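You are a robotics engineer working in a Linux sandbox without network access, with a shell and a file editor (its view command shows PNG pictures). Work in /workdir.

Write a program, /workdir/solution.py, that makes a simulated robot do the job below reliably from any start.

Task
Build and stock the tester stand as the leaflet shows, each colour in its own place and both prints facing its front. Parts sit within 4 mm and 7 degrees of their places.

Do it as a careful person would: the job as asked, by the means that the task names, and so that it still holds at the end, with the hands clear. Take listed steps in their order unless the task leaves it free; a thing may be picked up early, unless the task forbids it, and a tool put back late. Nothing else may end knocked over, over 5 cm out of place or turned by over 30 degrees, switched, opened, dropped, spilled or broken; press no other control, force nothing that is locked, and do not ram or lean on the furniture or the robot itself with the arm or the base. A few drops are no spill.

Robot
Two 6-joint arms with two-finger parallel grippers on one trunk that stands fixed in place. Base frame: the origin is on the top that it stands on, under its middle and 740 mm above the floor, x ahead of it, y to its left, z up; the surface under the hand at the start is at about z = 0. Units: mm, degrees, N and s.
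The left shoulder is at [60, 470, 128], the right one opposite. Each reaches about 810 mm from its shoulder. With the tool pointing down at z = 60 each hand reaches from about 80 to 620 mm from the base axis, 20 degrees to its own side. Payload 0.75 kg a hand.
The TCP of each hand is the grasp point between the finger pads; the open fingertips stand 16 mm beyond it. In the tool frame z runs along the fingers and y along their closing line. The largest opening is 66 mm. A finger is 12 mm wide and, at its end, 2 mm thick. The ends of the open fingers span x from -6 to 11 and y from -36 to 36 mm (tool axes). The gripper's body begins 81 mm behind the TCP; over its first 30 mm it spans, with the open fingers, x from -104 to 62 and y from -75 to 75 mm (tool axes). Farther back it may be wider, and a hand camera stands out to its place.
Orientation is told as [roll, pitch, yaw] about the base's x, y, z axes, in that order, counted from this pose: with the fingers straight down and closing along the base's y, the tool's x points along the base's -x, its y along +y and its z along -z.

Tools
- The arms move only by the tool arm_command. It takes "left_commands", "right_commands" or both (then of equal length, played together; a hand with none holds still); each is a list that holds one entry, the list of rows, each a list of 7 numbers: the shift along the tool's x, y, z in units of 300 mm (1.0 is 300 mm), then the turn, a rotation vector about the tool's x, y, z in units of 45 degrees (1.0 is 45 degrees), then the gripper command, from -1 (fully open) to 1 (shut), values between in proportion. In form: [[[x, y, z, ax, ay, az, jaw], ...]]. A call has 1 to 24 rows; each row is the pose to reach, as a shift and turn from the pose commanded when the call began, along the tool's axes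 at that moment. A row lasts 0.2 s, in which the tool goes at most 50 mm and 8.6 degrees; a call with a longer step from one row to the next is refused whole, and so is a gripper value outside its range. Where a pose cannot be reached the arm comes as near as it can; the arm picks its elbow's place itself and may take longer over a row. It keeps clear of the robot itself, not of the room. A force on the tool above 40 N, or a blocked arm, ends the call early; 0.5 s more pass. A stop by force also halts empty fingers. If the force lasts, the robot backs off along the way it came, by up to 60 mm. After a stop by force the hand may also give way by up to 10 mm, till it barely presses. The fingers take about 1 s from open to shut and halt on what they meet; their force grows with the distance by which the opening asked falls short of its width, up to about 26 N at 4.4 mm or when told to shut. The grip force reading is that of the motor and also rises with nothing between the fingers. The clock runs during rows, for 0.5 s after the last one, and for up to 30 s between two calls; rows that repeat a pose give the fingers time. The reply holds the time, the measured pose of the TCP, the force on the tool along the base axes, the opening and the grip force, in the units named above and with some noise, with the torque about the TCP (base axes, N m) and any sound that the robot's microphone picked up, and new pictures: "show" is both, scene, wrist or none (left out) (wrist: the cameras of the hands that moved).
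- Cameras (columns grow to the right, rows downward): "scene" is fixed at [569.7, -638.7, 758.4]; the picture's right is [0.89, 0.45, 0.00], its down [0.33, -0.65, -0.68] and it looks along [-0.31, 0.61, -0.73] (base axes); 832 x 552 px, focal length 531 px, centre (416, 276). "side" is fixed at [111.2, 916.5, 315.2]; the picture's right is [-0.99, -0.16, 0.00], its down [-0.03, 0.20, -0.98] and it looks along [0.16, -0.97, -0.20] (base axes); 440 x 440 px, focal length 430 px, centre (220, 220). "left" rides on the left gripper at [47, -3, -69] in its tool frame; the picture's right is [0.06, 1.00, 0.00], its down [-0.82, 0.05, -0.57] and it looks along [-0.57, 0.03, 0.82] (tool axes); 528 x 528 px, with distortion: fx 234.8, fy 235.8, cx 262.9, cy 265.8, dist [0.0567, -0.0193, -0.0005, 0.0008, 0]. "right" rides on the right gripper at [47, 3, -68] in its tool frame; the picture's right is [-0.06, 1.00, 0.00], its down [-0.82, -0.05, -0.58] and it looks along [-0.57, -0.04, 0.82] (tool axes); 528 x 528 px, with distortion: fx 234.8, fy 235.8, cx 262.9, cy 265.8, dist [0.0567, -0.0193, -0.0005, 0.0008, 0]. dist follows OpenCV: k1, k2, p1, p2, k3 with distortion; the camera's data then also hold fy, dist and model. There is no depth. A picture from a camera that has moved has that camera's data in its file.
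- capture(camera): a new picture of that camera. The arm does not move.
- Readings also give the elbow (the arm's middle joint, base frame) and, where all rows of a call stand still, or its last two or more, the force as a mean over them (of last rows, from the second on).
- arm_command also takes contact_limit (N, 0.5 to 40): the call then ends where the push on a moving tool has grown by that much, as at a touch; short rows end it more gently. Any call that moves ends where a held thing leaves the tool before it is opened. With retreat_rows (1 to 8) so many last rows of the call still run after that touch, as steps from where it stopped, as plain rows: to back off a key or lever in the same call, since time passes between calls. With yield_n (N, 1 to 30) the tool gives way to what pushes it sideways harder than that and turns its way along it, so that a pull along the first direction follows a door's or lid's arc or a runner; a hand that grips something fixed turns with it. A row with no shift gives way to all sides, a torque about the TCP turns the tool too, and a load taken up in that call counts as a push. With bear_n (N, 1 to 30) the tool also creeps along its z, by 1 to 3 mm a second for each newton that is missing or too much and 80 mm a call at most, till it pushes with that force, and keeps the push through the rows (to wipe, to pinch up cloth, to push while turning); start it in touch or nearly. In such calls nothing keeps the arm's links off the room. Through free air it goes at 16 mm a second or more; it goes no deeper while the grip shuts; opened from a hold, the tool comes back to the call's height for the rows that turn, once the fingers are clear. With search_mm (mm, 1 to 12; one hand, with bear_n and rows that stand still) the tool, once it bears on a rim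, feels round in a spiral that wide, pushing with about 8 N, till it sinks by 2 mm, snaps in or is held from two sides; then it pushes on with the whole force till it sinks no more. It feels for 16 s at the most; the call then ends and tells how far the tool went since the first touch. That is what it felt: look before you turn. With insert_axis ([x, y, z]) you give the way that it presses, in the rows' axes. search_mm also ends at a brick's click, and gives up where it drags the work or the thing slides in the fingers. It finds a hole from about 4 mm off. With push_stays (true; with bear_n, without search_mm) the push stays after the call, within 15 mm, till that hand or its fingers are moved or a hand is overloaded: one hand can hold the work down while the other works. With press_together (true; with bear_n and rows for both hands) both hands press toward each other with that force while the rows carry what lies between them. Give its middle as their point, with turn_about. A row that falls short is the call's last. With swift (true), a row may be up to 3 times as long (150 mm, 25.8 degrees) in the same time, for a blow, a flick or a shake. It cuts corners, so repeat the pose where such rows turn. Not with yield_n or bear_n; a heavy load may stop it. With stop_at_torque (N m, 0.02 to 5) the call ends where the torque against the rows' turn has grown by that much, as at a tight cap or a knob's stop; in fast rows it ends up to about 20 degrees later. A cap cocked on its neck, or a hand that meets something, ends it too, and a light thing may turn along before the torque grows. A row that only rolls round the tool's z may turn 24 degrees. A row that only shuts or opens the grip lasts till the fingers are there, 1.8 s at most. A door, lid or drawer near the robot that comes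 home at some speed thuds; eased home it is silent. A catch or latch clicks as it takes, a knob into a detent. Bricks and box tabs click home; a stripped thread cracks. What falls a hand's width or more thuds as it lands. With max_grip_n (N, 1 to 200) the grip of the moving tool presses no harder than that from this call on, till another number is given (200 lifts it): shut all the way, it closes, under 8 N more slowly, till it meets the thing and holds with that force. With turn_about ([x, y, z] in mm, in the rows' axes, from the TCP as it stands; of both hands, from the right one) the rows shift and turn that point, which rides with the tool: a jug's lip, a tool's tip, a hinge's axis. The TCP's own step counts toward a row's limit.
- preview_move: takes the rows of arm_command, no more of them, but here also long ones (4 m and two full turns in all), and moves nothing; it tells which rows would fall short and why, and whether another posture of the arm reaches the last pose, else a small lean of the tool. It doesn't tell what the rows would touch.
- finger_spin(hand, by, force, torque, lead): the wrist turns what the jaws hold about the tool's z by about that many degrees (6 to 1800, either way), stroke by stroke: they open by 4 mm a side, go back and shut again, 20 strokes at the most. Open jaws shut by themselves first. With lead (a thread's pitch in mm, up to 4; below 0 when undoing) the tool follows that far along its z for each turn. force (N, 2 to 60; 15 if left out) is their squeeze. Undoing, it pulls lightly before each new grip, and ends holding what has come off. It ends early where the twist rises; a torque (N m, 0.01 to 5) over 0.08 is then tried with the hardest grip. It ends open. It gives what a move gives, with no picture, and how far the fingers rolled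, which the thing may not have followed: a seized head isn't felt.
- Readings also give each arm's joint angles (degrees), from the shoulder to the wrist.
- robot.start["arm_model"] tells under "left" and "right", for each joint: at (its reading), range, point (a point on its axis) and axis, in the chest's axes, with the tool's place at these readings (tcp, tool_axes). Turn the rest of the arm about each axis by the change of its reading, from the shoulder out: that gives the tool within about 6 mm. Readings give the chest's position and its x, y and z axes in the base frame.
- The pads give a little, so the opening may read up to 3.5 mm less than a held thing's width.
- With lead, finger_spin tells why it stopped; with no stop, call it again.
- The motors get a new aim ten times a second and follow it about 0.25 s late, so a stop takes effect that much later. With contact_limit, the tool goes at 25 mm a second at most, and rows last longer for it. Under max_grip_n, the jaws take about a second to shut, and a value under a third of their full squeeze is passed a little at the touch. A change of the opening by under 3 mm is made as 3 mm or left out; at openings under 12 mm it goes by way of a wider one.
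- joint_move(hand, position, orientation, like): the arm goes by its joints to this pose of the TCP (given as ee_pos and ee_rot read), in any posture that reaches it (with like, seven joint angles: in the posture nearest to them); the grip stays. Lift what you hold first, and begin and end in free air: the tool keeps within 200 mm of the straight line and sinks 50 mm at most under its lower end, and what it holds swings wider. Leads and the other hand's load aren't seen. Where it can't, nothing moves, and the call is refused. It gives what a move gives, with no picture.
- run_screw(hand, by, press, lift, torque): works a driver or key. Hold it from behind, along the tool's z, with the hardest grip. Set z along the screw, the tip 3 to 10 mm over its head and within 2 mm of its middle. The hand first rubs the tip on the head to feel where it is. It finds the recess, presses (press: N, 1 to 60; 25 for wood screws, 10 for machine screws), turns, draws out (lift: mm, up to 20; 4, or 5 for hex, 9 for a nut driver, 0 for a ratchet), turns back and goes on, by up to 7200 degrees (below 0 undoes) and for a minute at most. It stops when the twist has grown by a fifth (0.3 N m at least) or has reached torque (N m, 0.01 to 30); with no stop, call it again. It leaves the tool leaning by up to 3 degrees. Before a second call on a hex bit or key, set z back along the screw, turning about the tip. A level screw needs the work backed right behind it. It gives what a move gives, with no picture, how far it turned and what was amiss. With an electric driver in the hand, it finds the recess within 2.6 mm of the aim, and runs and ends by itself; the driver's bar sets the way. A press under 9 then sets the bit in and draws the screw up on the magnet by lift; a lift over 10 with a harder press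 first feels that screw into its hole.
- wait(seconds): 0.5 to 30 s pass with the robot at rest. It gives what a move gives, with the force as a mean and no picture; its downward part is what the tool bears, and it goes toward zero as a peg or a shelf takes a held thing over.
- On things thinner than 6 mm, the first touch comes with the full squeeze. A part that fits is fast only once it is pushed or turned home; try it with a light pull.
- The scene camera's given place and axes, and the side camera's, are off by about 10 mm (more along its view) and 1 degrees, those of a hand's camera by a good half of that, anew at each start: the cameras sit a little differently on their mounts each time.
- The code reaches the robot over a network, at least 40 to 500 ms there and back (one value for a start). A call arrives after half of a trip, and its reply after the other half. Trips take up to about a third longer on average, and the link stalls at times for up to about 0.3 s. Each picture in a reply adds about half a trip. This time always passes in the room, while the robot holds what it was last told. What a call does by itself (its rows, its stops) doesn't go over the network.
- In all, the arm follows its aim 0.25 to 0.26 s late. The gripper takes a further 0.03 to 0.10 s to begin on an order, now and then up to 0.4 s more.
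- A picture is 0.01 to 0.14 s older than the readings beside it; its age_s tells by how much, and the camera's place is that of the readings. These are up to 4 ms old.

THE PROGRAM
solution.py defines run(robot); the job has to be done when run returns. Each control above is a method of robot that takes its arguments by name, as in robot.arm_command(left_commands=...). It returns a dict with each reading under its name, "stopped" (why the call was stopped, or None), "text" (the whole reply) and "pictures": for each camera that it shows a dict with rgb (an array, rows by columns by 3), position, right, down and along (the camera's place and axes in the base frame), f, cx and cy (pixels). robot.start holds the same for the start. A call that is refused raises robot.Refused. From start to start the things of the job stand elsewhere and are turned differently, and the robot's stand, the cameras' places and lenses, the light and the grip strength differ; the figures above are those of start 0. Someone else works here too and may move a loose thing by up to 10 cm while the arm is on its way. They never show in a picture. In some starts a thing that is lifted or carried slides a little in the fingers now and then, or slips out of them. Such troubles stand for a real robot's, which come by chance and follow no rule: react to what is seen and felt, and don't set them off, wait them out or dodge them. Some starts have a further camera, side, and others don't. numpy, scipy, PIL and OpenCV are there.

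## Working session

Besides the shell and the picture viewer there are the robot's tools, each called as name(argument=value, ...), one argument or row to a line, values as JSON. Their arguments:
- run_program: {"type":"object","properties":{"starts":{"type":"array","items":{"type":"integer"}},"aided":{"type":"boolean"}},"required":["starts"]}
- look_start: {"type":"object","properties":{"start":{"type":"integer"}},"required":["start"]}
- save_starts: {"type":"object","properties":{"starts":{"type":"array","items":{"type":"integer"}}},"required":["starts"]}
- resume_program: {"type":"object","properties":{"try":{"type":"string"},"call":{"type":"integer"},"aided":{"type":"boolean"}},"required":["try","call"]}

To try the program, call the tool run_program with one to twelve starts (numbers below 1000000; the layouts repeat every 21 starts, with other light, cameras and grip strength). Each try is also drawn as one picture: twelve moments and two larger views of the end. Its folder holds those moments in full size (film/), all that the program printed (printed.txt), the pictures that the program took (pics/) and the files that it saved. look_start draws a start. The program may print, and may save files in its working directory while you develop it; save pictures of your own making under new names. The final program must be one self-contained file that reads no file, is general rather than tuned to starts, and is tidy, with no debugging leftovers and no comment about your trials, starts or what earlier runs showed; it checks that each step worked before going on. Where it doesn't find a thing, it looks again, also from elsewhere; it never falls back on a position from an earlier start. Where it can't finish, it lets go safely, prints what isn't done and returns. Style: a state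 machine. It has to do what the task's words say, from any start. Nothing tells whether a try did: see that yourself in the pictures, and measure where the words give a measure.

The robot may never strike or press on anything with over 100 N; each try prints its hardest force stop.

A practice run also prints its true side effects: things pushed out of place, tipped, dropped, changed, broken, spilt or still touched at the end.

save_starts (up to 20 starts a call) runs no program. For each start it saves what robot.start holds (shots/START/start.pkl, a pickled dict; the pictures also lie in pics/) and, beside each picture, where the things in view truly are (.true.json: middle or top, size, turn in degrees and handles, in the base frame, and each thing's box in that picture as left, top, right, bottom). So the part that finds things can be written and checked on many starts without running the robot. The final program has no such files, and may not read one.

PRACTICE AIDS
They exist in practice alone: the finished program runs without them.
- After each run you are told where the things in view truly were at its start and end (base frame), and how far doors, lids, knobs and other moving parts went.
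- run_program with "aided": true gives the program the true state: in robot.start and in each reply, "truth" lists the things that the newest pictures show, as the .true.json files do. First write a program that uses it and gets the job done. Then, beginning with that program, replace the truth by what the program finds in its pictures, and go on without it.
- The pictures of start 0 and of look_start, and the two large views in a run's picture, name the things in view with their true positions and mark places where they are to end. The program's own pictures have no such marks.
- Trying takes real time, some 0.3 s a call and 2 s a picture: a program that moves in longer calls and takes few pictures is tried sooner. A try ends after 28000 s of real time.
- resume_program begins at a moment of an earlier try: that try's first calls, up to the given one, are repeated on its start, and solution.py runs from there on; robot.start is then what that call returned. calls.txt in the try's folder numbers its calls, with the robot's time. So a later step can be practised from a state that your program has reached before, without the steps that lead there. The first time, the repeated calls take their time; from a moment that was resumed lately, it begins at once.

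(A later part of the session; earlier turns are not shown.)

View /workdir/v/sc1.png

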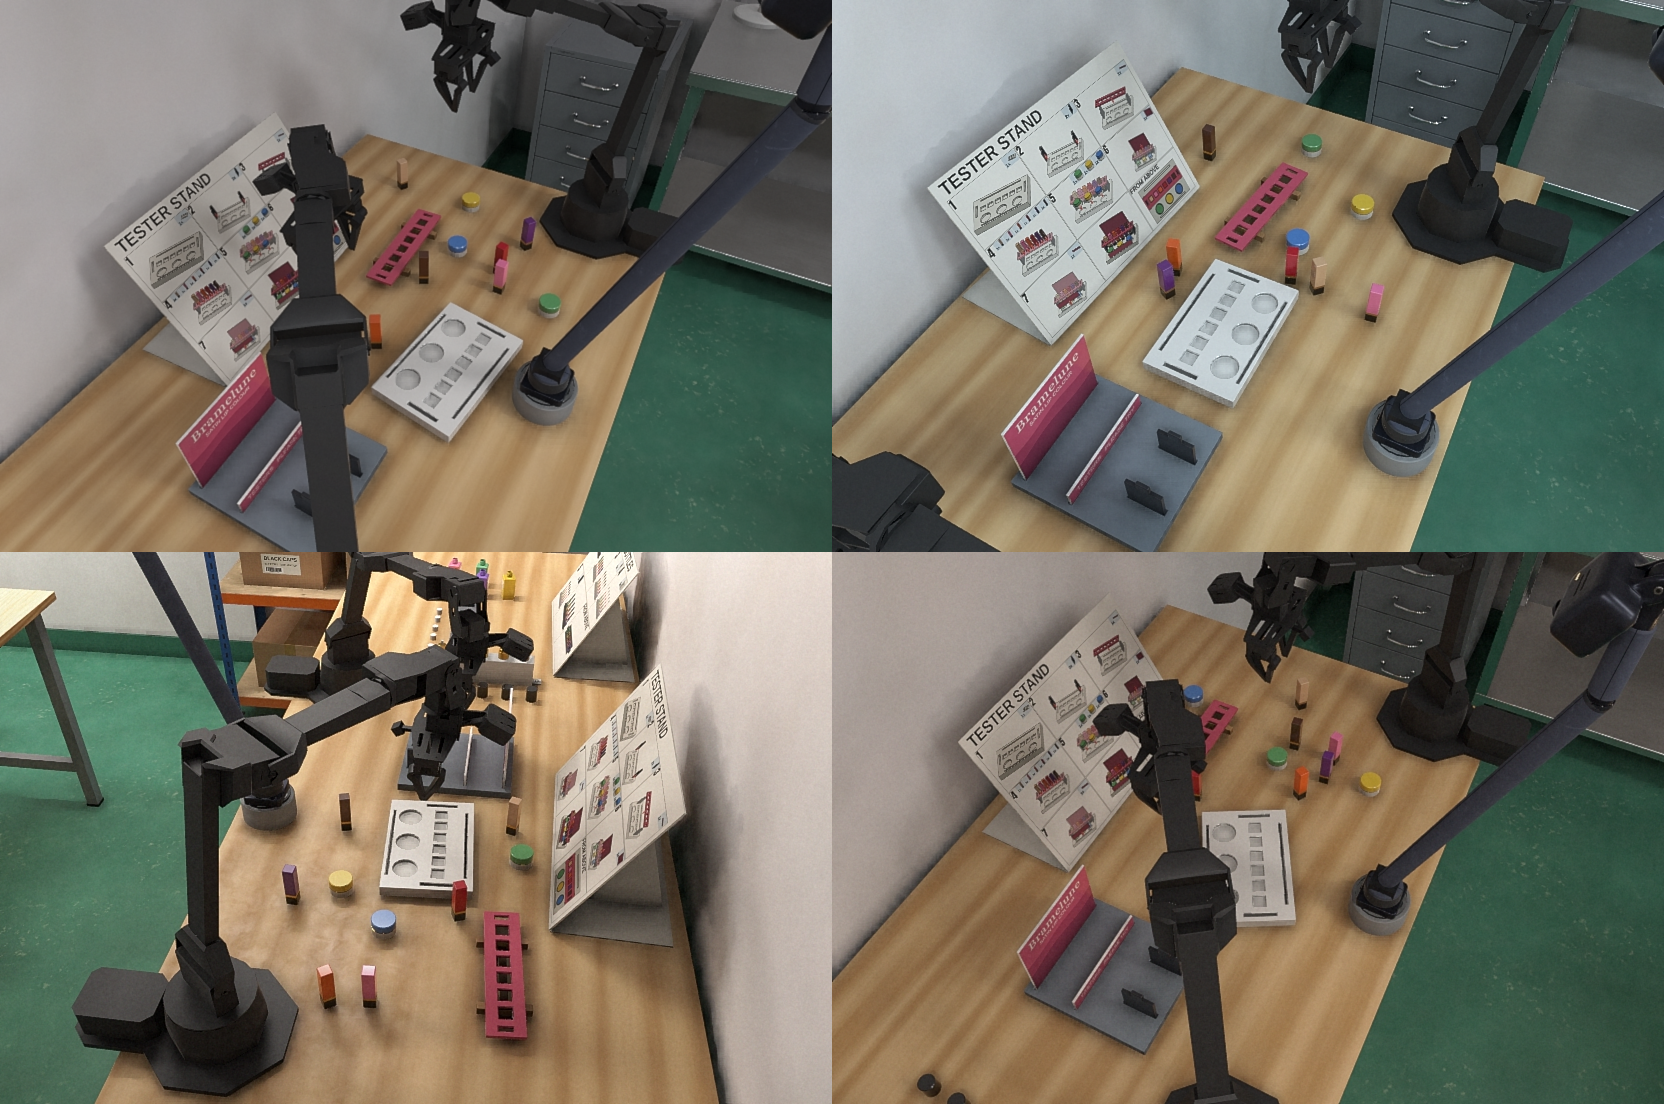

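View /workdir/v/sc2.png

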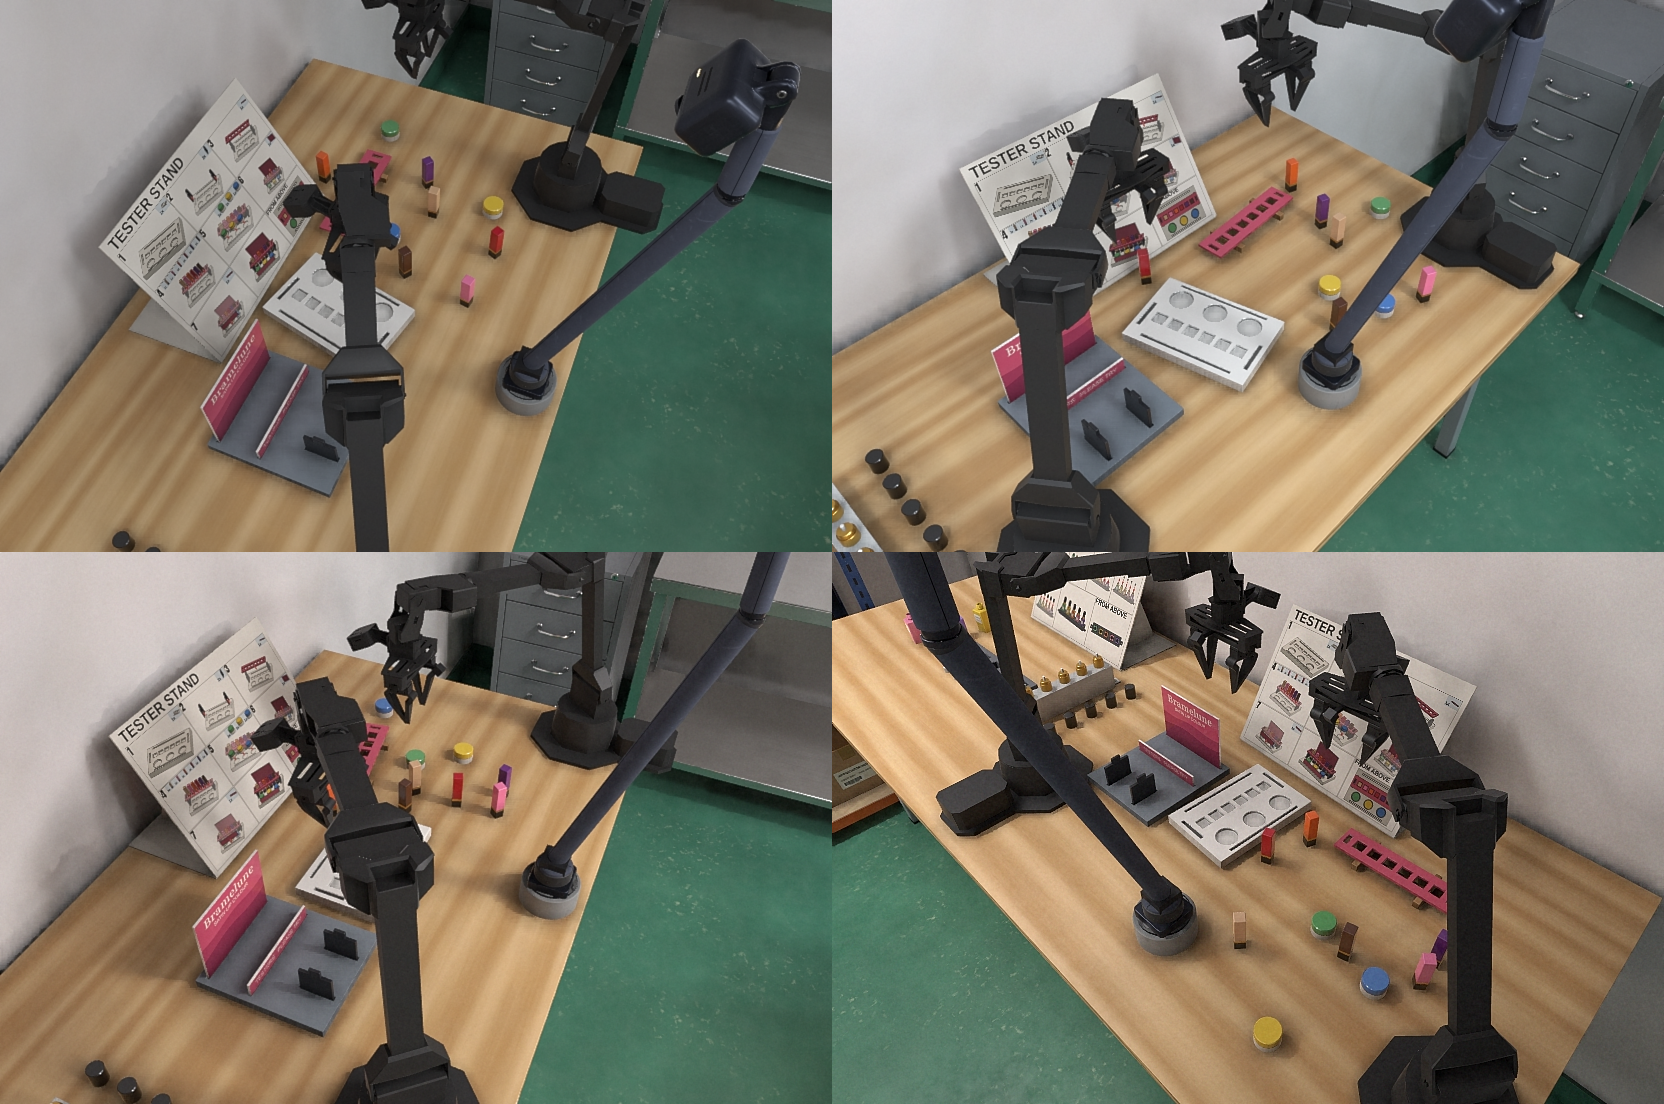

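```bash
cd /workdir; mkdir -p dev; cat > solution.py <<'E'
import numpy as np, pickle, time
from scipy.spatial.transform import Rotation as Rot
R0=np.diag([-1.,1.,-1.])
def rpy2R(r): return Rot.from_euler('xyz',r,degrees=True).as_matrix()@R0
class A:
    def __init__(s,robot,h):
        s.r=robot;s.h=h;s.p=np.array(robot.start[h+'_ee_pos']);s.R=rpy2R(robot.start[h+'_ee_rot']);s.j=-1
    def go(s,p,R,show='none',hold=2):
        p=np.array(p,float)
        dp=s.R.T@(p-s.p); rv=Rot.from_matrix(s.R.T@R).as_rotvec(degrees=True)
        n=int(max(np.linalg.norm(dp)/30,np.linalg.norm(rv)/7,1))+1
        rows=[list(dp*min(1,(i+1)/n)/300)+list(rv*min(1,(i+1)/n)/45)+[s.j] for i in range(n+hold)]
        o=s.r.arm_command(**{s.h+'_commands':[rows]},show=show)
        s.p=p;s.R=R
        print(s.h,p,Rot.from_matrix(R@R0).as_euler('xyz',degrees=True).round(1),'->',o[s.h+'_ee_pos'],o[s.h+'_ee_rot'],o[s.h+'_contact_force'],o['stopped'])
        return o
def run(robot):
    L=A(robot,'left');R=A(robot,'right')
    print([m for m in dir(robot) if not m.startswith('_')])
    o=R.go([250,-330,280],rpy2R([0,0,0]))
    print(o['text']); print(o.keys())
    for p,r in [([380,130,260],[0,-70,0]),([380,0,260],[0,-70,0]),([380,-110,260],[0,-70,0]),([380,-110,160],[0,-70,0]),([380,0,160],[0,-70,0]),([380,130,170],[0,-70,0]),([300,0,260],[0,-70,0]),([300,0,200],[0,-35,0])]:
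        o=L.go(p,rpy2R(r),show='wrist')
    print(o['text'])
    o=robot.capture(camera='scene'); print(o.keys()); print(o['text'])
    print(robot.preview_move(left_commands=[[[0,0,3,0,0,0,-1]]]))
E
```

```text
(no output)
```

run_program(
  starts=[13],
  aided=true,
)

```text
start 13: the program ran to its end; ended at 19 s after 11 calls; force stops 0; side effects: none; picture: runs/003_start13/film.png
truly, at the start (base frame, mm): tester plinth middle [313.0, 9.0, 11.0], turned -90.0 degrees; side panel middle [266.0, 340.0, 38.0], turned -90.0 degrees; side panel middle [266.0, 260.0, 38.0], turned -90.0 degrees; header card middle [431.0, 300.0, 72.0], turned -90.0 degrees; front strip middle [356.0, 300.0, 22.0], turned -90.0 degrees; lipstick deck middle [468.0, -201.0, 17.0], turned -90.0 degrees; beige lipstick middle [391.0, -243.0, 37.0], turned -150.0 degrees; pink lipstick middle [450.0, -39.0, 37.0], turned 8.0 degrees; orange lipstick middle [169.0, -207.0, 37.0], turned -124.0 degrees; red lipstick middle [291.0, -309.0, 37.0], turned -67.0 degrees; purple lipstick middle [94.0, 30.0, 37.0], turned -50.0 degrees; brown lipstick middle [165.0, -2.0, 37.0], turned -144.0 degrees; green balm pot middle [404.0, -369.0, 14.0], turned 130.0 degrees; yellow balm pot middle [141.0, -315.0, 14.0], turned 53.0 degrees; blue balm pot middle [325.0, -412.0, 14.0], turned 26.0 degrees; leaflet middle [631.0, 52.0, 133.0], turned -91.0 degrees
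truly, at the end (base frame, mm): tester plinth middle [313.0, 9.0, 11.0], turned -90.0 degrees; side panel middle [266.0, 340.0, 38.0], turned -90.0 degrees; side panel middle [266.0, 260.0, 38.0], turned -90.0 degrees; header card middle [431.0, 300.0, 72.0], turned -90.0 degrees; front strip middle [356.0, 300.0, 22.0], turned -90.0 degrees; lipstick deck middle [468.0, -201.0, 17.0], turned -90.0 degrees; beige lipstick middle [391.0, -243.0, 37.0], turned -150.0 degrees; pink lipstick middle [450.0, -39.0, 37.0], turned 8.0 degrees; orange lipstick middle [169.0, -207.0, 37.0], turned -124.0 degrees; red lipstick middle [291.0, -309.0, 37.0], turned -67.0 degrees; purple lipstick middle [94.0, 30.0, 37.0], turned -50.0 degrees; brown lipstick middle [165.0, -2.0, 37.0], turned -144.0 degrees; green balm pot middle [404.0, -369.0, 14.0], turned 130.0 degrees; yellow balm pot middle [141.0, -315.0, 14.0], turned 53.0 degrees; blue balm pot middle [325.0, -412.0, 14.0], turned 26.0 degrees; wooden rest middle [468.0, -201.0, 7.0], turned -90.0 degrees
 mm and 0.0 degrees; no clear posture reaches the last pose from here)', 'left hand would fall short': 'row 1 (row 1: joint 2 at its end (1 is at the shoulder); short by 501.0 mm and 0.0 degrees; no clear posture reaches the last pose from here)', 'truth': [{'name': 'tester plinth', 'centre': [313.0, 9.0, 11.0], 'size': [232.0, 154.0, 22.0], 'yaw': -90.0, 'tilt': 0, 'foot_top_z': [0.0, 22.0]}, {'name': 'side panel', 'centre': [266.0, 340.0, 38.0], 'size': [6.0, 56.0, 68.0], 'yaw': -90.0, 'tilt': 0, 'foot_top_z': [4.0, 72.0]}, {'name': 'side panel', 'centre': [266.0, 260.0, 38.0], 'size': [6.0, 56.0, 68.0], 'yaw': -90.0, 'tilt': 0, 'foot_top_z': [4.0, 72.0]}, {'name': 'header card', 'centre': [431.0, 300.0, 72.0], 'size':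 [170.0, 4.0, 135.0], 'yaw': -90.0, 'tilt': 0, 'foot_top_z': [4.0, 139.0]}, {'name': 'front strip', 'centre': [356.0, 300.0, 22.0], 'size': [170.0, 4.0, 36.0], 'yaw': -90.0, 'tilt': 0, 'foot_top_z': [4.0, 40.0]}, {'name': 'lipstick deck', 'centre': [468.0, -201.0, 17.0], 'size': [232.0, 56.0, 6.0], 'yaw': -90.0, 'tilt': 0, 'foot_top_z': [14.0, 20.0]}, {'name': 'beige lipstick', 'centre': [391.0, -243.0, 37.0], 'size': [19.0, 19.0, 74.0], 'yaw': -150.0, 'tilt': 0, 'foot_top_z': [0.0, 74.0]}, {'name': 'pink lipstick', 'centre': [450.0, -39.0, 37.0], 'size': [19.0, 19.0, 74.0], 'yaw': 8.0, 'tilt': 0, 'foot_top_z': [0.0, 74.0]}, {'name': 'orange lipstick', 'centre': [169.0, -207.0, 37.0], 'size': [19.0, 19.0, 74.0], 'yaw': -124.0, 'tilt': 0, 'foot_top_z': [0.0, 74.0]}, {'name': 'red lipstick', 'centre': [291.0, -309.0, 37.0], 'size': [19.0, 19.0, 74.0], 'yaw': -67.0, 'tilt': 0, 'foot_top_z': [0.0, 74.0]}, {'name': 'purple lipstick', 'centre': [94.0, 30.0, 37.0], 'size': [19.0, 19.0, 74.0], 'yaw': -50.0, 'tilt': 0, 'foot_top_z': [0.0, 74.0]}, {'name': 'brown lipstick', 'centre': [165.0, -2.0, 37.0], 'size': [19.0, 19.0, 74.0], 'yaw': -144.0, 'tilt': 0, 'foot_top_z': [0.0, 74.0]}, {'name': 'green balm pot', 'centre': [404.0, -369.0, 14.0], 'size': [40.0, 40.0, 28.0], 'yaw': 130.0, 'tilt': 0, 'foot_top_z': [0.0, 28.0]}, {'name': 'yellow balm pot', 'centre': [141.0, -315.0, 14.0], 'size': [40.0, 40.0, 28.0], 'yaw': 53.0, 'tilt': 0, 'foot_top_z': [0.0, 28.0]}, {'name': 'blue balm pot', 'centre': [325.0, -412.0, 14.0], 'size': [40.0, 40.0, 28.0], 'yaw': 26.0, 'tilt': 0, 'foot_top_z': [0.0, 28.0]}, {'name': 'wooden rest', 'centre': [468.0, -201.0, 7.0], 'size': [136.0, 80.0, 14.0], 'yaw': -90.0, 'tilt': 0, 'foot_top_z': [0.0, 14.0]}], 'pictures': {}}
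```

```bash
cd /workdir; ls runs runs/003_start13 runs/003_start13/pics; cut -c1-600 runs/003_start13/printed.txt; cat runs/003_start13/calls.txt | cut -c1-200
```

```text
runs:
003_start13

runs/003_start13:
calls.txt
film
film.png
pics
printed.txt
solution.py

runs/003_start13/pics:
000_left.json
000_left.png
000_right.json
000_right.png
000_scene.json
000_scene.png
000_side.json
000_side.png
002_left.json
002_left.png
003_left.json
003_left.png
005_left.json
005_left.png
006_left.json
006_left.png
007_left.json
007_left.png
009_left.json
009_left.png
010_left.json
010_left.png
011_left.json
011_left.png
013_scene.json
013_scene.png
['Refused', 'start']
right [ 250. -330.  280.] [0. 0. 0.] -> [251.1, -329.1, 282.0] [0.0, 0.2, 0.0] [3.0, 2.1, 3.4] None
t: 1.8
left_ee_pos: [351.5, 31.0, 210.2]
left_ee_rot: [1.0, 0.8, -0.3]
left_contact_force: [3.7, -6.1, 2.8]
left_mean force: [4.36, -6.57, 2.77]
left_ft_torque: [0.11, 0.07, 0.04]
left_finger_gap: 65.9
left_finger_force: 0.0
left_joint angles: [56.4, 44.1, 0.0, 24.9, 0.2, 112.3, 56.0]
left_elbow: [199.0, 261.0, 302.0]
right_ee_pos: [251.1, -329.1, 282.0]
right_ee_rot: [0.0, 0.2, 0.0]
right_contact_force: [3.0, 2.1, 3.4]
right_mean force: [1.98, 1.67, 2.57]
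right_ft_torque: [-0.13, 0.09, 0.0]
right_finger_gap: 65.9
right_finger_force: 0.1
right_joint angles: [36.2, -22.0, 0.0, 101.8, 0.2, 100.5, 36.2]
right_elbow: [14.1, -504.1, 428.0]
right joints allow a turn about the tool's z of: [130.0, -210.0]
chest position: [-0.0, 0.0, 128.0]
chest axes: [[1.0, 0.0, 0.0], [0.0, 1.0, 0.0], [0.0, 0.0, 1.0]]
dict_keys(['stopped', 'text', 't', 'left_ee_pos', 'left_ee_rot', 'left_contact_force', 'left_mean force', 'left_ft_torque', 'left_finger_gap', 'left_finger_force', 'left_joint angles', 'left_elbow', 'right_ee_pos', 'right_ee_rot', 'right_contact_force', 'right_mean force', 'right_ft_torque', 'right_finger_gap', 'right_finger_force', 'right_joint angles', 'right_elbow', "right joints allow a turn about the tool's z of", 'chest position', 'chest axes', 'truth', 'pictures'])
left [380. 130. 260.] [  0. -70.   0.] -> [380.2, 130.2, 255.2] [1.0, -69.7, -0.6] [2.0, -6.4, 0.7] None
left [380.   0. 260.] [  0. -70.   0.] -> [381.8, 1.6, 263.2] [-0.5, -70.2, 0.3] [-0.8, 6.8, -1.5] None
left [ 380. -110.  260.] [  0. -70.   0.] -> [381.6, -86.2, 261.1] [0.0, -70.3, -0.2] [-1.4, 5.6, -1.1] None
left [ 380. -110.  160.] [  0. -70.   0.] -> [381.2, -86.1, 154.4] [1.5, -69.8, -1.2] [1.4, -8.4, 0.1] None
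left [380.   0. 160.] [  0. -70.   0.] -> [379.7, 24.7, 149.1] [2.6, -69.8, -2.3] [1.6, -8.1, -1.8] None
left [380. 130. 170.] [  0. -70.   0.] -> [380.8, 152.9, 165.6] [0.7, -69.9, -0.4] [1.3, -5.2, -1.4] None
left [300.   0. 260.] [  0. -70.   0.] -> [297.1, 27.0, 260.4] [-0.9, -70.3, 0.6] [-0.8, 6.5, -1.6] None
left [300.   0. 200.] [  0. -35.   0.] -> [298.6, 25.9, 200.4] [-0.2, -35.6, 0.1] [-2.3, 7.3, -1.6] None
t: 18.8
left_ee_pos: [298.6, 25.9, 200.4]
left_ee_rot: [-0.2, -35.6, 0.1]
left_contact_force: [-2.3, 7.3, -1.6]
left_mean force: [-1.87, 6.38, -1.66]
left_ft_torque: [-0.01, -0.03, -0.04]
left_finger_gap: 65.9
left_finger_force: 0.1
left_joint angles: [74.6, 20.6, 0.0, 74.2, -35.1, 77.1, 80.2]
left_elbow: [103.0, 314.2, 388.0]
right_ee_pos: [250.5, -329.8, 281.5]
right_ee_rot: [0.1, 0.2, -0.1]
right_contact_force: [1.3, 1.3, 0.2]
right_mean force: [1.51, 1.1, 0.9]
right_ft_torque: [-0.06, 0.04, 0.0]
right_finger_gap: 65.9
right_finger_force: 0.1
right_joint angles: [36.2, -22.2, 0.0, 102.1, 0.3, 100.3, 36.2]
right_elbow: [13.2, -503.9, 428.0]
left joints allow a turn about the tool's z of: [250.0, -90.0]
chest position: [-0.0, 0.0, 128.0]
chest axes: [[1.0, 0.0, 0.0], [0.0, 1.0, 0.0], [0.0, 0.0, 1.0]]
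dict_keys(['stopped', 'text', 'taken', 'truth', 'pictures'])
taken
{'stopped': None, 'text': 'left hand would fall short: row 1 (row 1: joint 2 at its end (1 is at the shoulder); short by 501.0 mm and 0.0 degrees; no clear posture reaches the last pose from here)', 'left hand would fall short': 'row 1 (row 1: joint 2 at its end (1 is at the shoulder); short by 501.0 mm and 0.0 degrees; no clear posture reaches the last pose from here)', 'truth': [{'name': 'tester plinth', 'centre': [313.0, 9.0, 11.0], 'size': [232.0, 154.0, 22.0], 'yaw': -90.0, 'tilt': 0, 'foot_top_z': [0.0, 22.0]}, {'name': 'side panel', 'centre': [266.0, 340.0, 38.0], 'size': [6.0, 56.0, 68
1 1.8 s arm_command
2 5.0 s arm_command
3 7.0 s arm_command
4 8.7 s arm_command
5 10.6 s arm_command
6 12.4 s arm_command
7 14.4 s arm_command
8 16.6 s arm_command
9 18.8 s arm_command
10 18.8 s capture
11 18.9 s preview_move
```

```bash
cd /workdir; python3 - <<'E'
import cv2,numpy as np
d='runs/003_start13/pics/'
ims=[cv2.rotate(cv2.imread(d+f'{i:03d}_left.png'),cv2.ROTATE_180) for i in (2,3,5,6,7,9)]
cv2.imwrite('v/a.png',np.vstack([np.hstack(ims[:3]),np.hstack(ims[3:])]))
E
```

```text
(no output)
```

View /workdir/v/a.png

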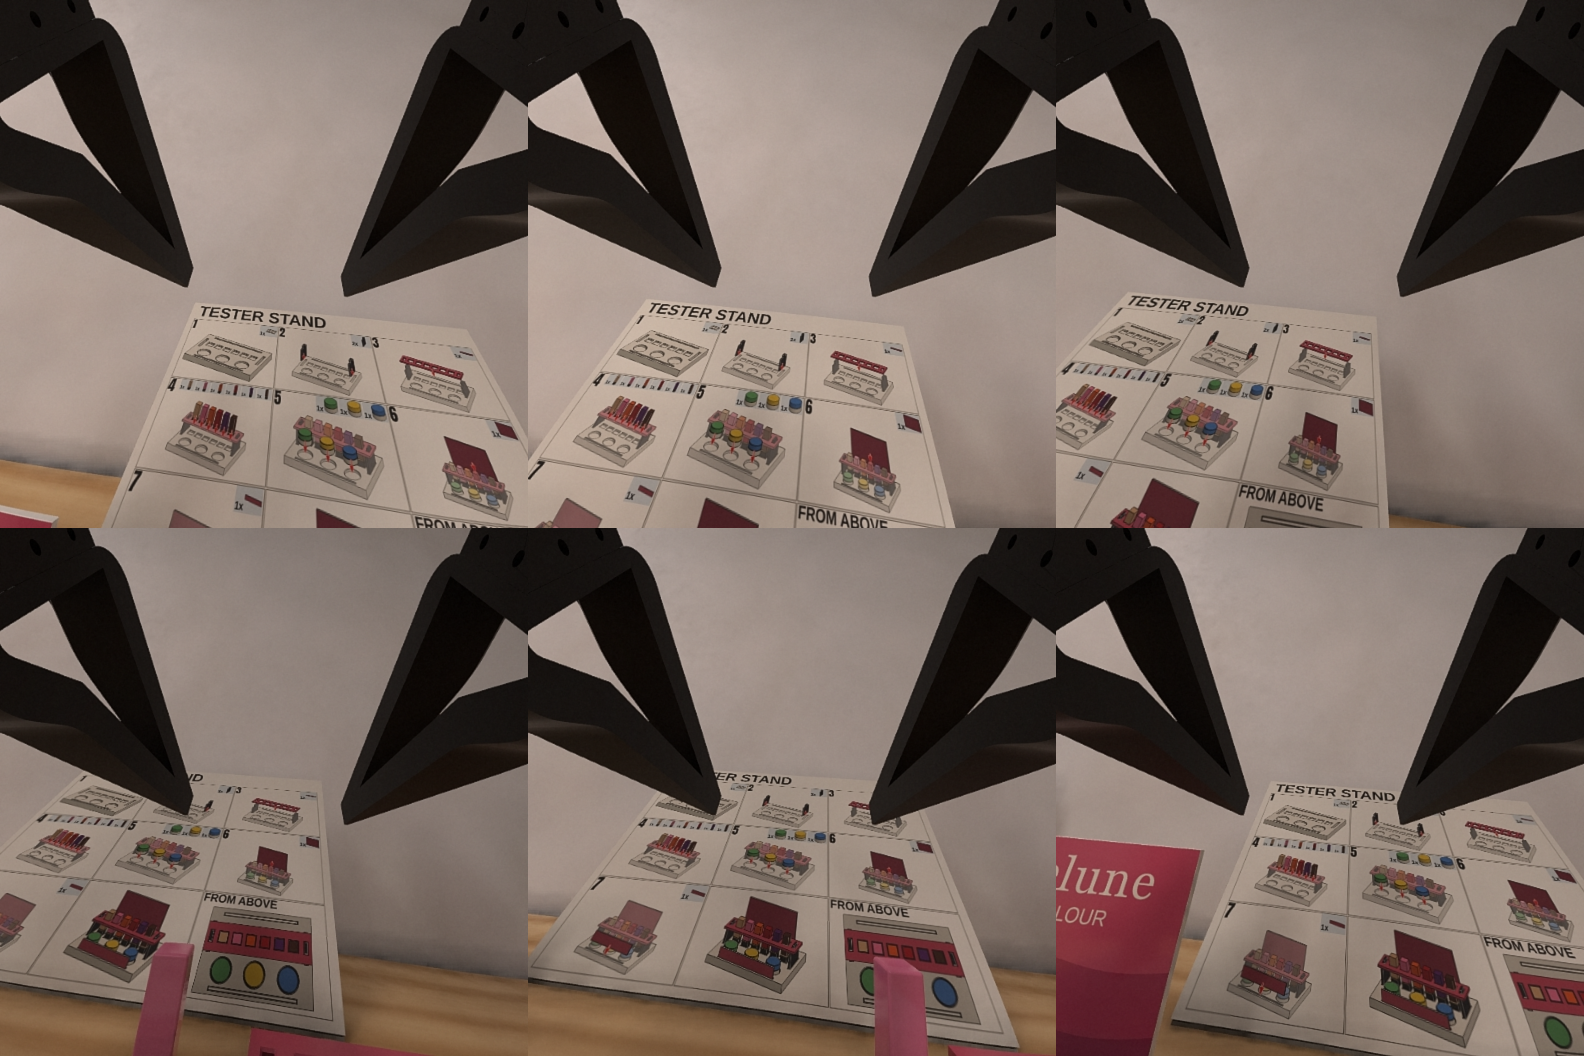

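```bash
cd /workdir; python3 - <<'E'
s=open('solution.py').read()
i=s.index('def run(')
s=s[:i]+'''def run(robot):
    L=A(robot,'left');R=A(robot,'right')
    o=R.go([250,-330,280],rpy2R([0,0,0]))
    for p,r in [([450,190,300],[0,-60,0]),([570,190,290],[0,-60,0]),([570,60,290],[0,-60,0]),([520,60,210],[0,-60,0]),([520,190,210],[0,-60,0]),([480,130,130],[0,-60,0]),([480,60,130],[0,-60,0]),([400,60,230],[0,-30,0]),([313,60,130],[0,-20,0]),([313,0,130],[0,-20,0]),([330,300,200],[0,-20,0]),([240,300,130],[0,-20,0]),([260,300,130],[0,-20,-90]),([260,300,250],[0,0,0])]:
        o=L.go(p,rpy2R(r),show='wrist')
    for p,r in [([450,-90,300],[0,-60,0]),([560,-90,290],[0,-60,0]),([520,-90,210],[0,-60,0]),([480,-90,150],[0,-50,0]),([460,-200,150],[0,-20,0]),([460,-280,110],[0,-20,0]),([380,-243,130],[0,-20,0]),([310,-400,90],[0,-20,0])]:
        o=R.go(p,rpy2R(r),show='wrist')
'''
open('solution.py','w').write(s)
E
```

```text
(no output)
```

run_program(
  starts=[13],
)

```text
start 13: the program ran to its end; ended at 49 s after 23 calls; force stops 0; side effects: none; picture: runs/004_start13/film.png
truly, at the start (base frame, mm): tester plinth middle [313.0, 9.0, 11.0], turned -90.0 degrees; side panel middle [266.0, 340.0, 38.0], turned -90.0 degrees; side panel middle [266.0, 260.0, 38.0], turned -90.0 degrees; header card middle [431.0, 300.0, 72.0], turned -90.0 degrees; front strip middle [356.0, 300.0, 22.0], turned -90.0 degrees; lipstick deck middle [468.0, -201.0, 17.0], turned -90.0 degrees; beige lipstick middle [391.0, -243.0, 37.0], turned -150.0 degrees; pink lipstick middle [450.0, -39.0, 37.0], turned 8.0 degrees; orange lipstick middle [169.0, -207.0, 37.0], turned -124.0 degrees; red lipstick middle [291.0, -309.0, 37.0], turned -67.0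 degrees; purple lipstick middle [94.0, 30.0, 37.0], turned -50.0 degrees; brown lipstick middle [165.0, -2.0, 37.0], turned -144.0 degrees; green balm pot middle [404.0, -369.0, 14.0], turned 130.0 degrees; yellow balm pot middle [141.0, -315.0, 14.0], turned 53.0 degrees; blue balm pot middle [325.0, -412.0, 14.0], turned 26.0 degrees; leaflet middle [631.0, 52.0, 133.0], turned -91.0 degrees
truly, at the end (base frame, mm): tester plinth middle [313.0, 9.0, 11.0], turned -90.0 degrees; side panel middle [266.0, 340.0, 38.0], turned -90.0 degrees; side panel middle [266.0, 260.0, 38.0], turned -90.0 degrees; header card middle [431.0, 300.0, 72.0], turned -90.0 degrees; front strip middle [356.0, 300.0, 22.0], turned -90.0 degrees; lipstick deck middle [468.0, -201.0, 17.0], turned -90.0 degrees; beige lipstick middle [391.0, -243.0, 37.0], turned -150.0 degrees; pink lipstick middle [450.0, -39.0, 37.0], turned 8.0 degrees; orange lipstick middle [169.0, -207.0, 37.0], turned -124.0 degrees; red lipstick middle [291.0, -309.0, 37.0], turned -67.0 degrees; purple lipstick middle [94.0, 30.0, 37.0], turned -50.0 degrees; brown lipstick middle [165.0, -2.0, 37.0], turned -144.0 degrees; green balm pot middle [404.0, -369.0, 14.0], turned 130.0 degrees; yellow balm pot middle [141.0, -315.0, 14.0], turned 53.0 degrees; blue balm pot middle [325.0, -412.0, 14.0], turned 26.0 degrees; wooden rest middle [468.0, -201.0, 7.0], turned -90.0 degrees
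right [ 250. -330.  280.] [0. 0. 0.] -> [251.4, -328.8, 281.6] [-0.1, 0.2, -0.2] [3.0, 2.1, 3.5] None
left [450. 190. 300.] [  0. -60.   0.] -> [450.1, 187.5, 295.9] [-0.1, -59.3, 0.3] [3.5, -5.7, 2.3] None
left [570. 190. 290.] [  0. -60.   0.] -> [570.5, 193.1, 290.9] [-1.1, -59.5, 1.4] [-3.8, 3.2, -1.7] None
left [570.  60. 290.] [  0. -60.   0.] -> [571.7, 59.6, 290.1] [-0.6, -59.9, 0.4] [-7.3, 8.4, -4.8] None
left [520.  60. 210.] [  0. -60.   0.] -> [521.0, 58.9, 198.6] [1.6, -59.1, -1.2] [4.8, -8.3, 0.3] None
left [520. 190. 210.] [  0. -60.   0.] -> [520.6, 190.1, 201.9] [0.4, -59.3, -0.2] [4.9, -5.6, 0.6] None
left [480. 130. 130.] [  0. -60.   0.] -> [480.7, 129.7, 133.7] [-1.5, -60.1, 1.2] [-0.3, 1.5, 1.7] None
left [480.  60. 130.] [  0. -60.   0.] -> [478.5, 62.4, 130.7] [-0.6, -60.0, 0.4] [-4.2, 6.3, -0.1] None
left [400.  60. 230.] [  0. -30.   0.] -> [400.8, 59.0, 221.4] [0.7, -29.5, -0.4] [-0.1, 2.9, -3.2] None
left [313.  60. 130.] [  0. -20.   0.] -> [314.0, 61.1, 125.3] [0.6, -19.9, -0.2] [2.4, -7.1, 0.2] None
left [313.   0. 130.] [  0. -20.   0.] -> [311.7, 2.1, 132.9] [-0.1, -20.5, -0.1] [-2.8, 7.5, -2.7] None
left [330. 300. 200.] [  0. -20.   0.] -> [331.0, 300.8, 200.3] [-0.6, -20.2, 0.3] [4.3, -4.3, 0.9] None
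left [240. 300. 130.] [  0. -20.   0.] -> [239.1, 304.0, 131.8] [-0.4, -20.1, 0.3] [2.5, -3.1, 1.2] None
left [260. 300. 130.] [  0. -20. -90.] -> [256.5, 301.6, 128.7] [0.4, -20.4, -90.2] [-3.9, 1.3, -1.8] None
left [260. 300. 250.] [0. 0. 0.] -> [257.3, 303.5, 248.9] [-0.9, -0.3, 0.0] [-2.9, 3.0, -2.7] None
right [450. -90. 300.] [  0. -60.   0.] -> [449.9, -90.0, 297.5] [-0.7, -59.6, 0.2] [-2.2, -5.0, -2.2] None
right [560. -90. 290.] [  0. -60.   0.] -> [558.0, -89.2, 288.1] [-0.4, -59.7, -0.2] [-6.5, -5.3, -2.8] None
right [520. -90. 210.] [  0. -60.   0.] -> [520.8, -88.5, 197.0] [-1.8, -59.1, 1.3] [4.7, 7.6, 0.9] None
right [480. -90. 150.] [  0. -50.   0.] -> [482.5, -87.8, 141.8] [-1.2, -49.5, 0.6] [4.1, 6.0, -0.5] None
right [ 460. -200.  150.] [  0. -20.   0.] -> [462.1, -197.9, 142.2] [-0.3, -19.4, 0.2] [5.4, 4.0, -1.3] None
right [ 460. -280.  110.] [  0. -20.   0.] -> [459.1, -281.2, 103.9] [-0.2, -19.1, 0.0] [5.2, 3.3, 0.2] None
right [ 380. -243.  130.] [  0. -20.   0.] -> [383.1, -241.5, 127.6] [0.0, -19.6, 0.1] [4.1, 3.9, -0.1] None
right [ 310. -400.   90.] [  0. -20.   0.] -> [310.9, -399.6, 88.1] [0.3, -19.8, 0.1] [3.3, 1.1, 0.4] None
```

```bash
cd /workdir; ls runs/004_start13/pics | grep png | tr '\n' ' '; cat > dev/mont.py <<'E'
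import sys,cv2,numpy as np
def mont(ims,cols,out,scale=1):
    h=max(i.shape[0] for i in ims);w=max(i.shape[1] for i in ims)
    ims=[np.pad(i,((0,h-i.shape[0]),(0,w-i.shape[1]),(0,0))) for i in ims]
    while len(ims)%cols: ims.append(np.zeros_like(ims[0]))
    m=np.vstack([np.hstack(ims[i:i+cols]) for i in range(0,len(ims),cols)])
    if scale!=1: m=cv2.resize(m,None,fx=scale,fy=scale,interpolation=cv2.INTER_CUBIC if scale>1 else cv2.INTER_AREA)
    cv2.imwrite(out,m)
if __name__=='__main__':
    cols=int(sys.argv[1]);sc=float(sys.argv[2])
    ims=[]
    for f in sys.argv[3:]:
        im=cv2.imread(f); cv2.putText(im,f.split('/')[-1][:-4],(3,14),0,0.5,(0,255,255),1); ims.append(im)
    mont(ims,cols,'/workdir/v/a.png',sc)
E
python3 - <<'E'
import cv2,glob,sys
sys.path.insert(0,'/workdir/dev')
from mont import mont
fs=sorted(glob.glob('/workdir/runs/004_start13/pics/*left.png'))[1:]
fr=sorted(glob.glob('/workdir/runs/004_start13/pics/*right.png'))[1:]
r=lambda f:cv2.convertScaleAbs(cv2.rotate(cv2.imread(f),cv2.ROTATE_180),alpha=1.4)[230:]
mont([r(f) for f in [fs[1],fs[2],fr[1],fs[4],fs[3],fr[2],fs[5],fs[6],fr[3]]],3,'/workdir/v/a.png')
r=lambda f:cv2.convertScaleAbs(cv2.rotate(cv2.imread(f),cv2.ROTATE_180),alpha=1.3)
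mont([r(f) for f in fs[8:13]+fr[4:8]],3,'/workdir/v/b.png')
E
```

```text
000_left.png 000_right.png 000_scene.png 000_side.png 002_left.png 003_left.png 005_left.png 006_left.png 007_left.png 009_left.png 010_left.png 011_left.png 013_left.png 014_left.png 015_left.png 017_left.png 018_left.png 020_left.png 021_right.png 023_right.png 024_right.png 025_right.png 026_right.png 028_right.png 029_right.png 030_right.png 
```

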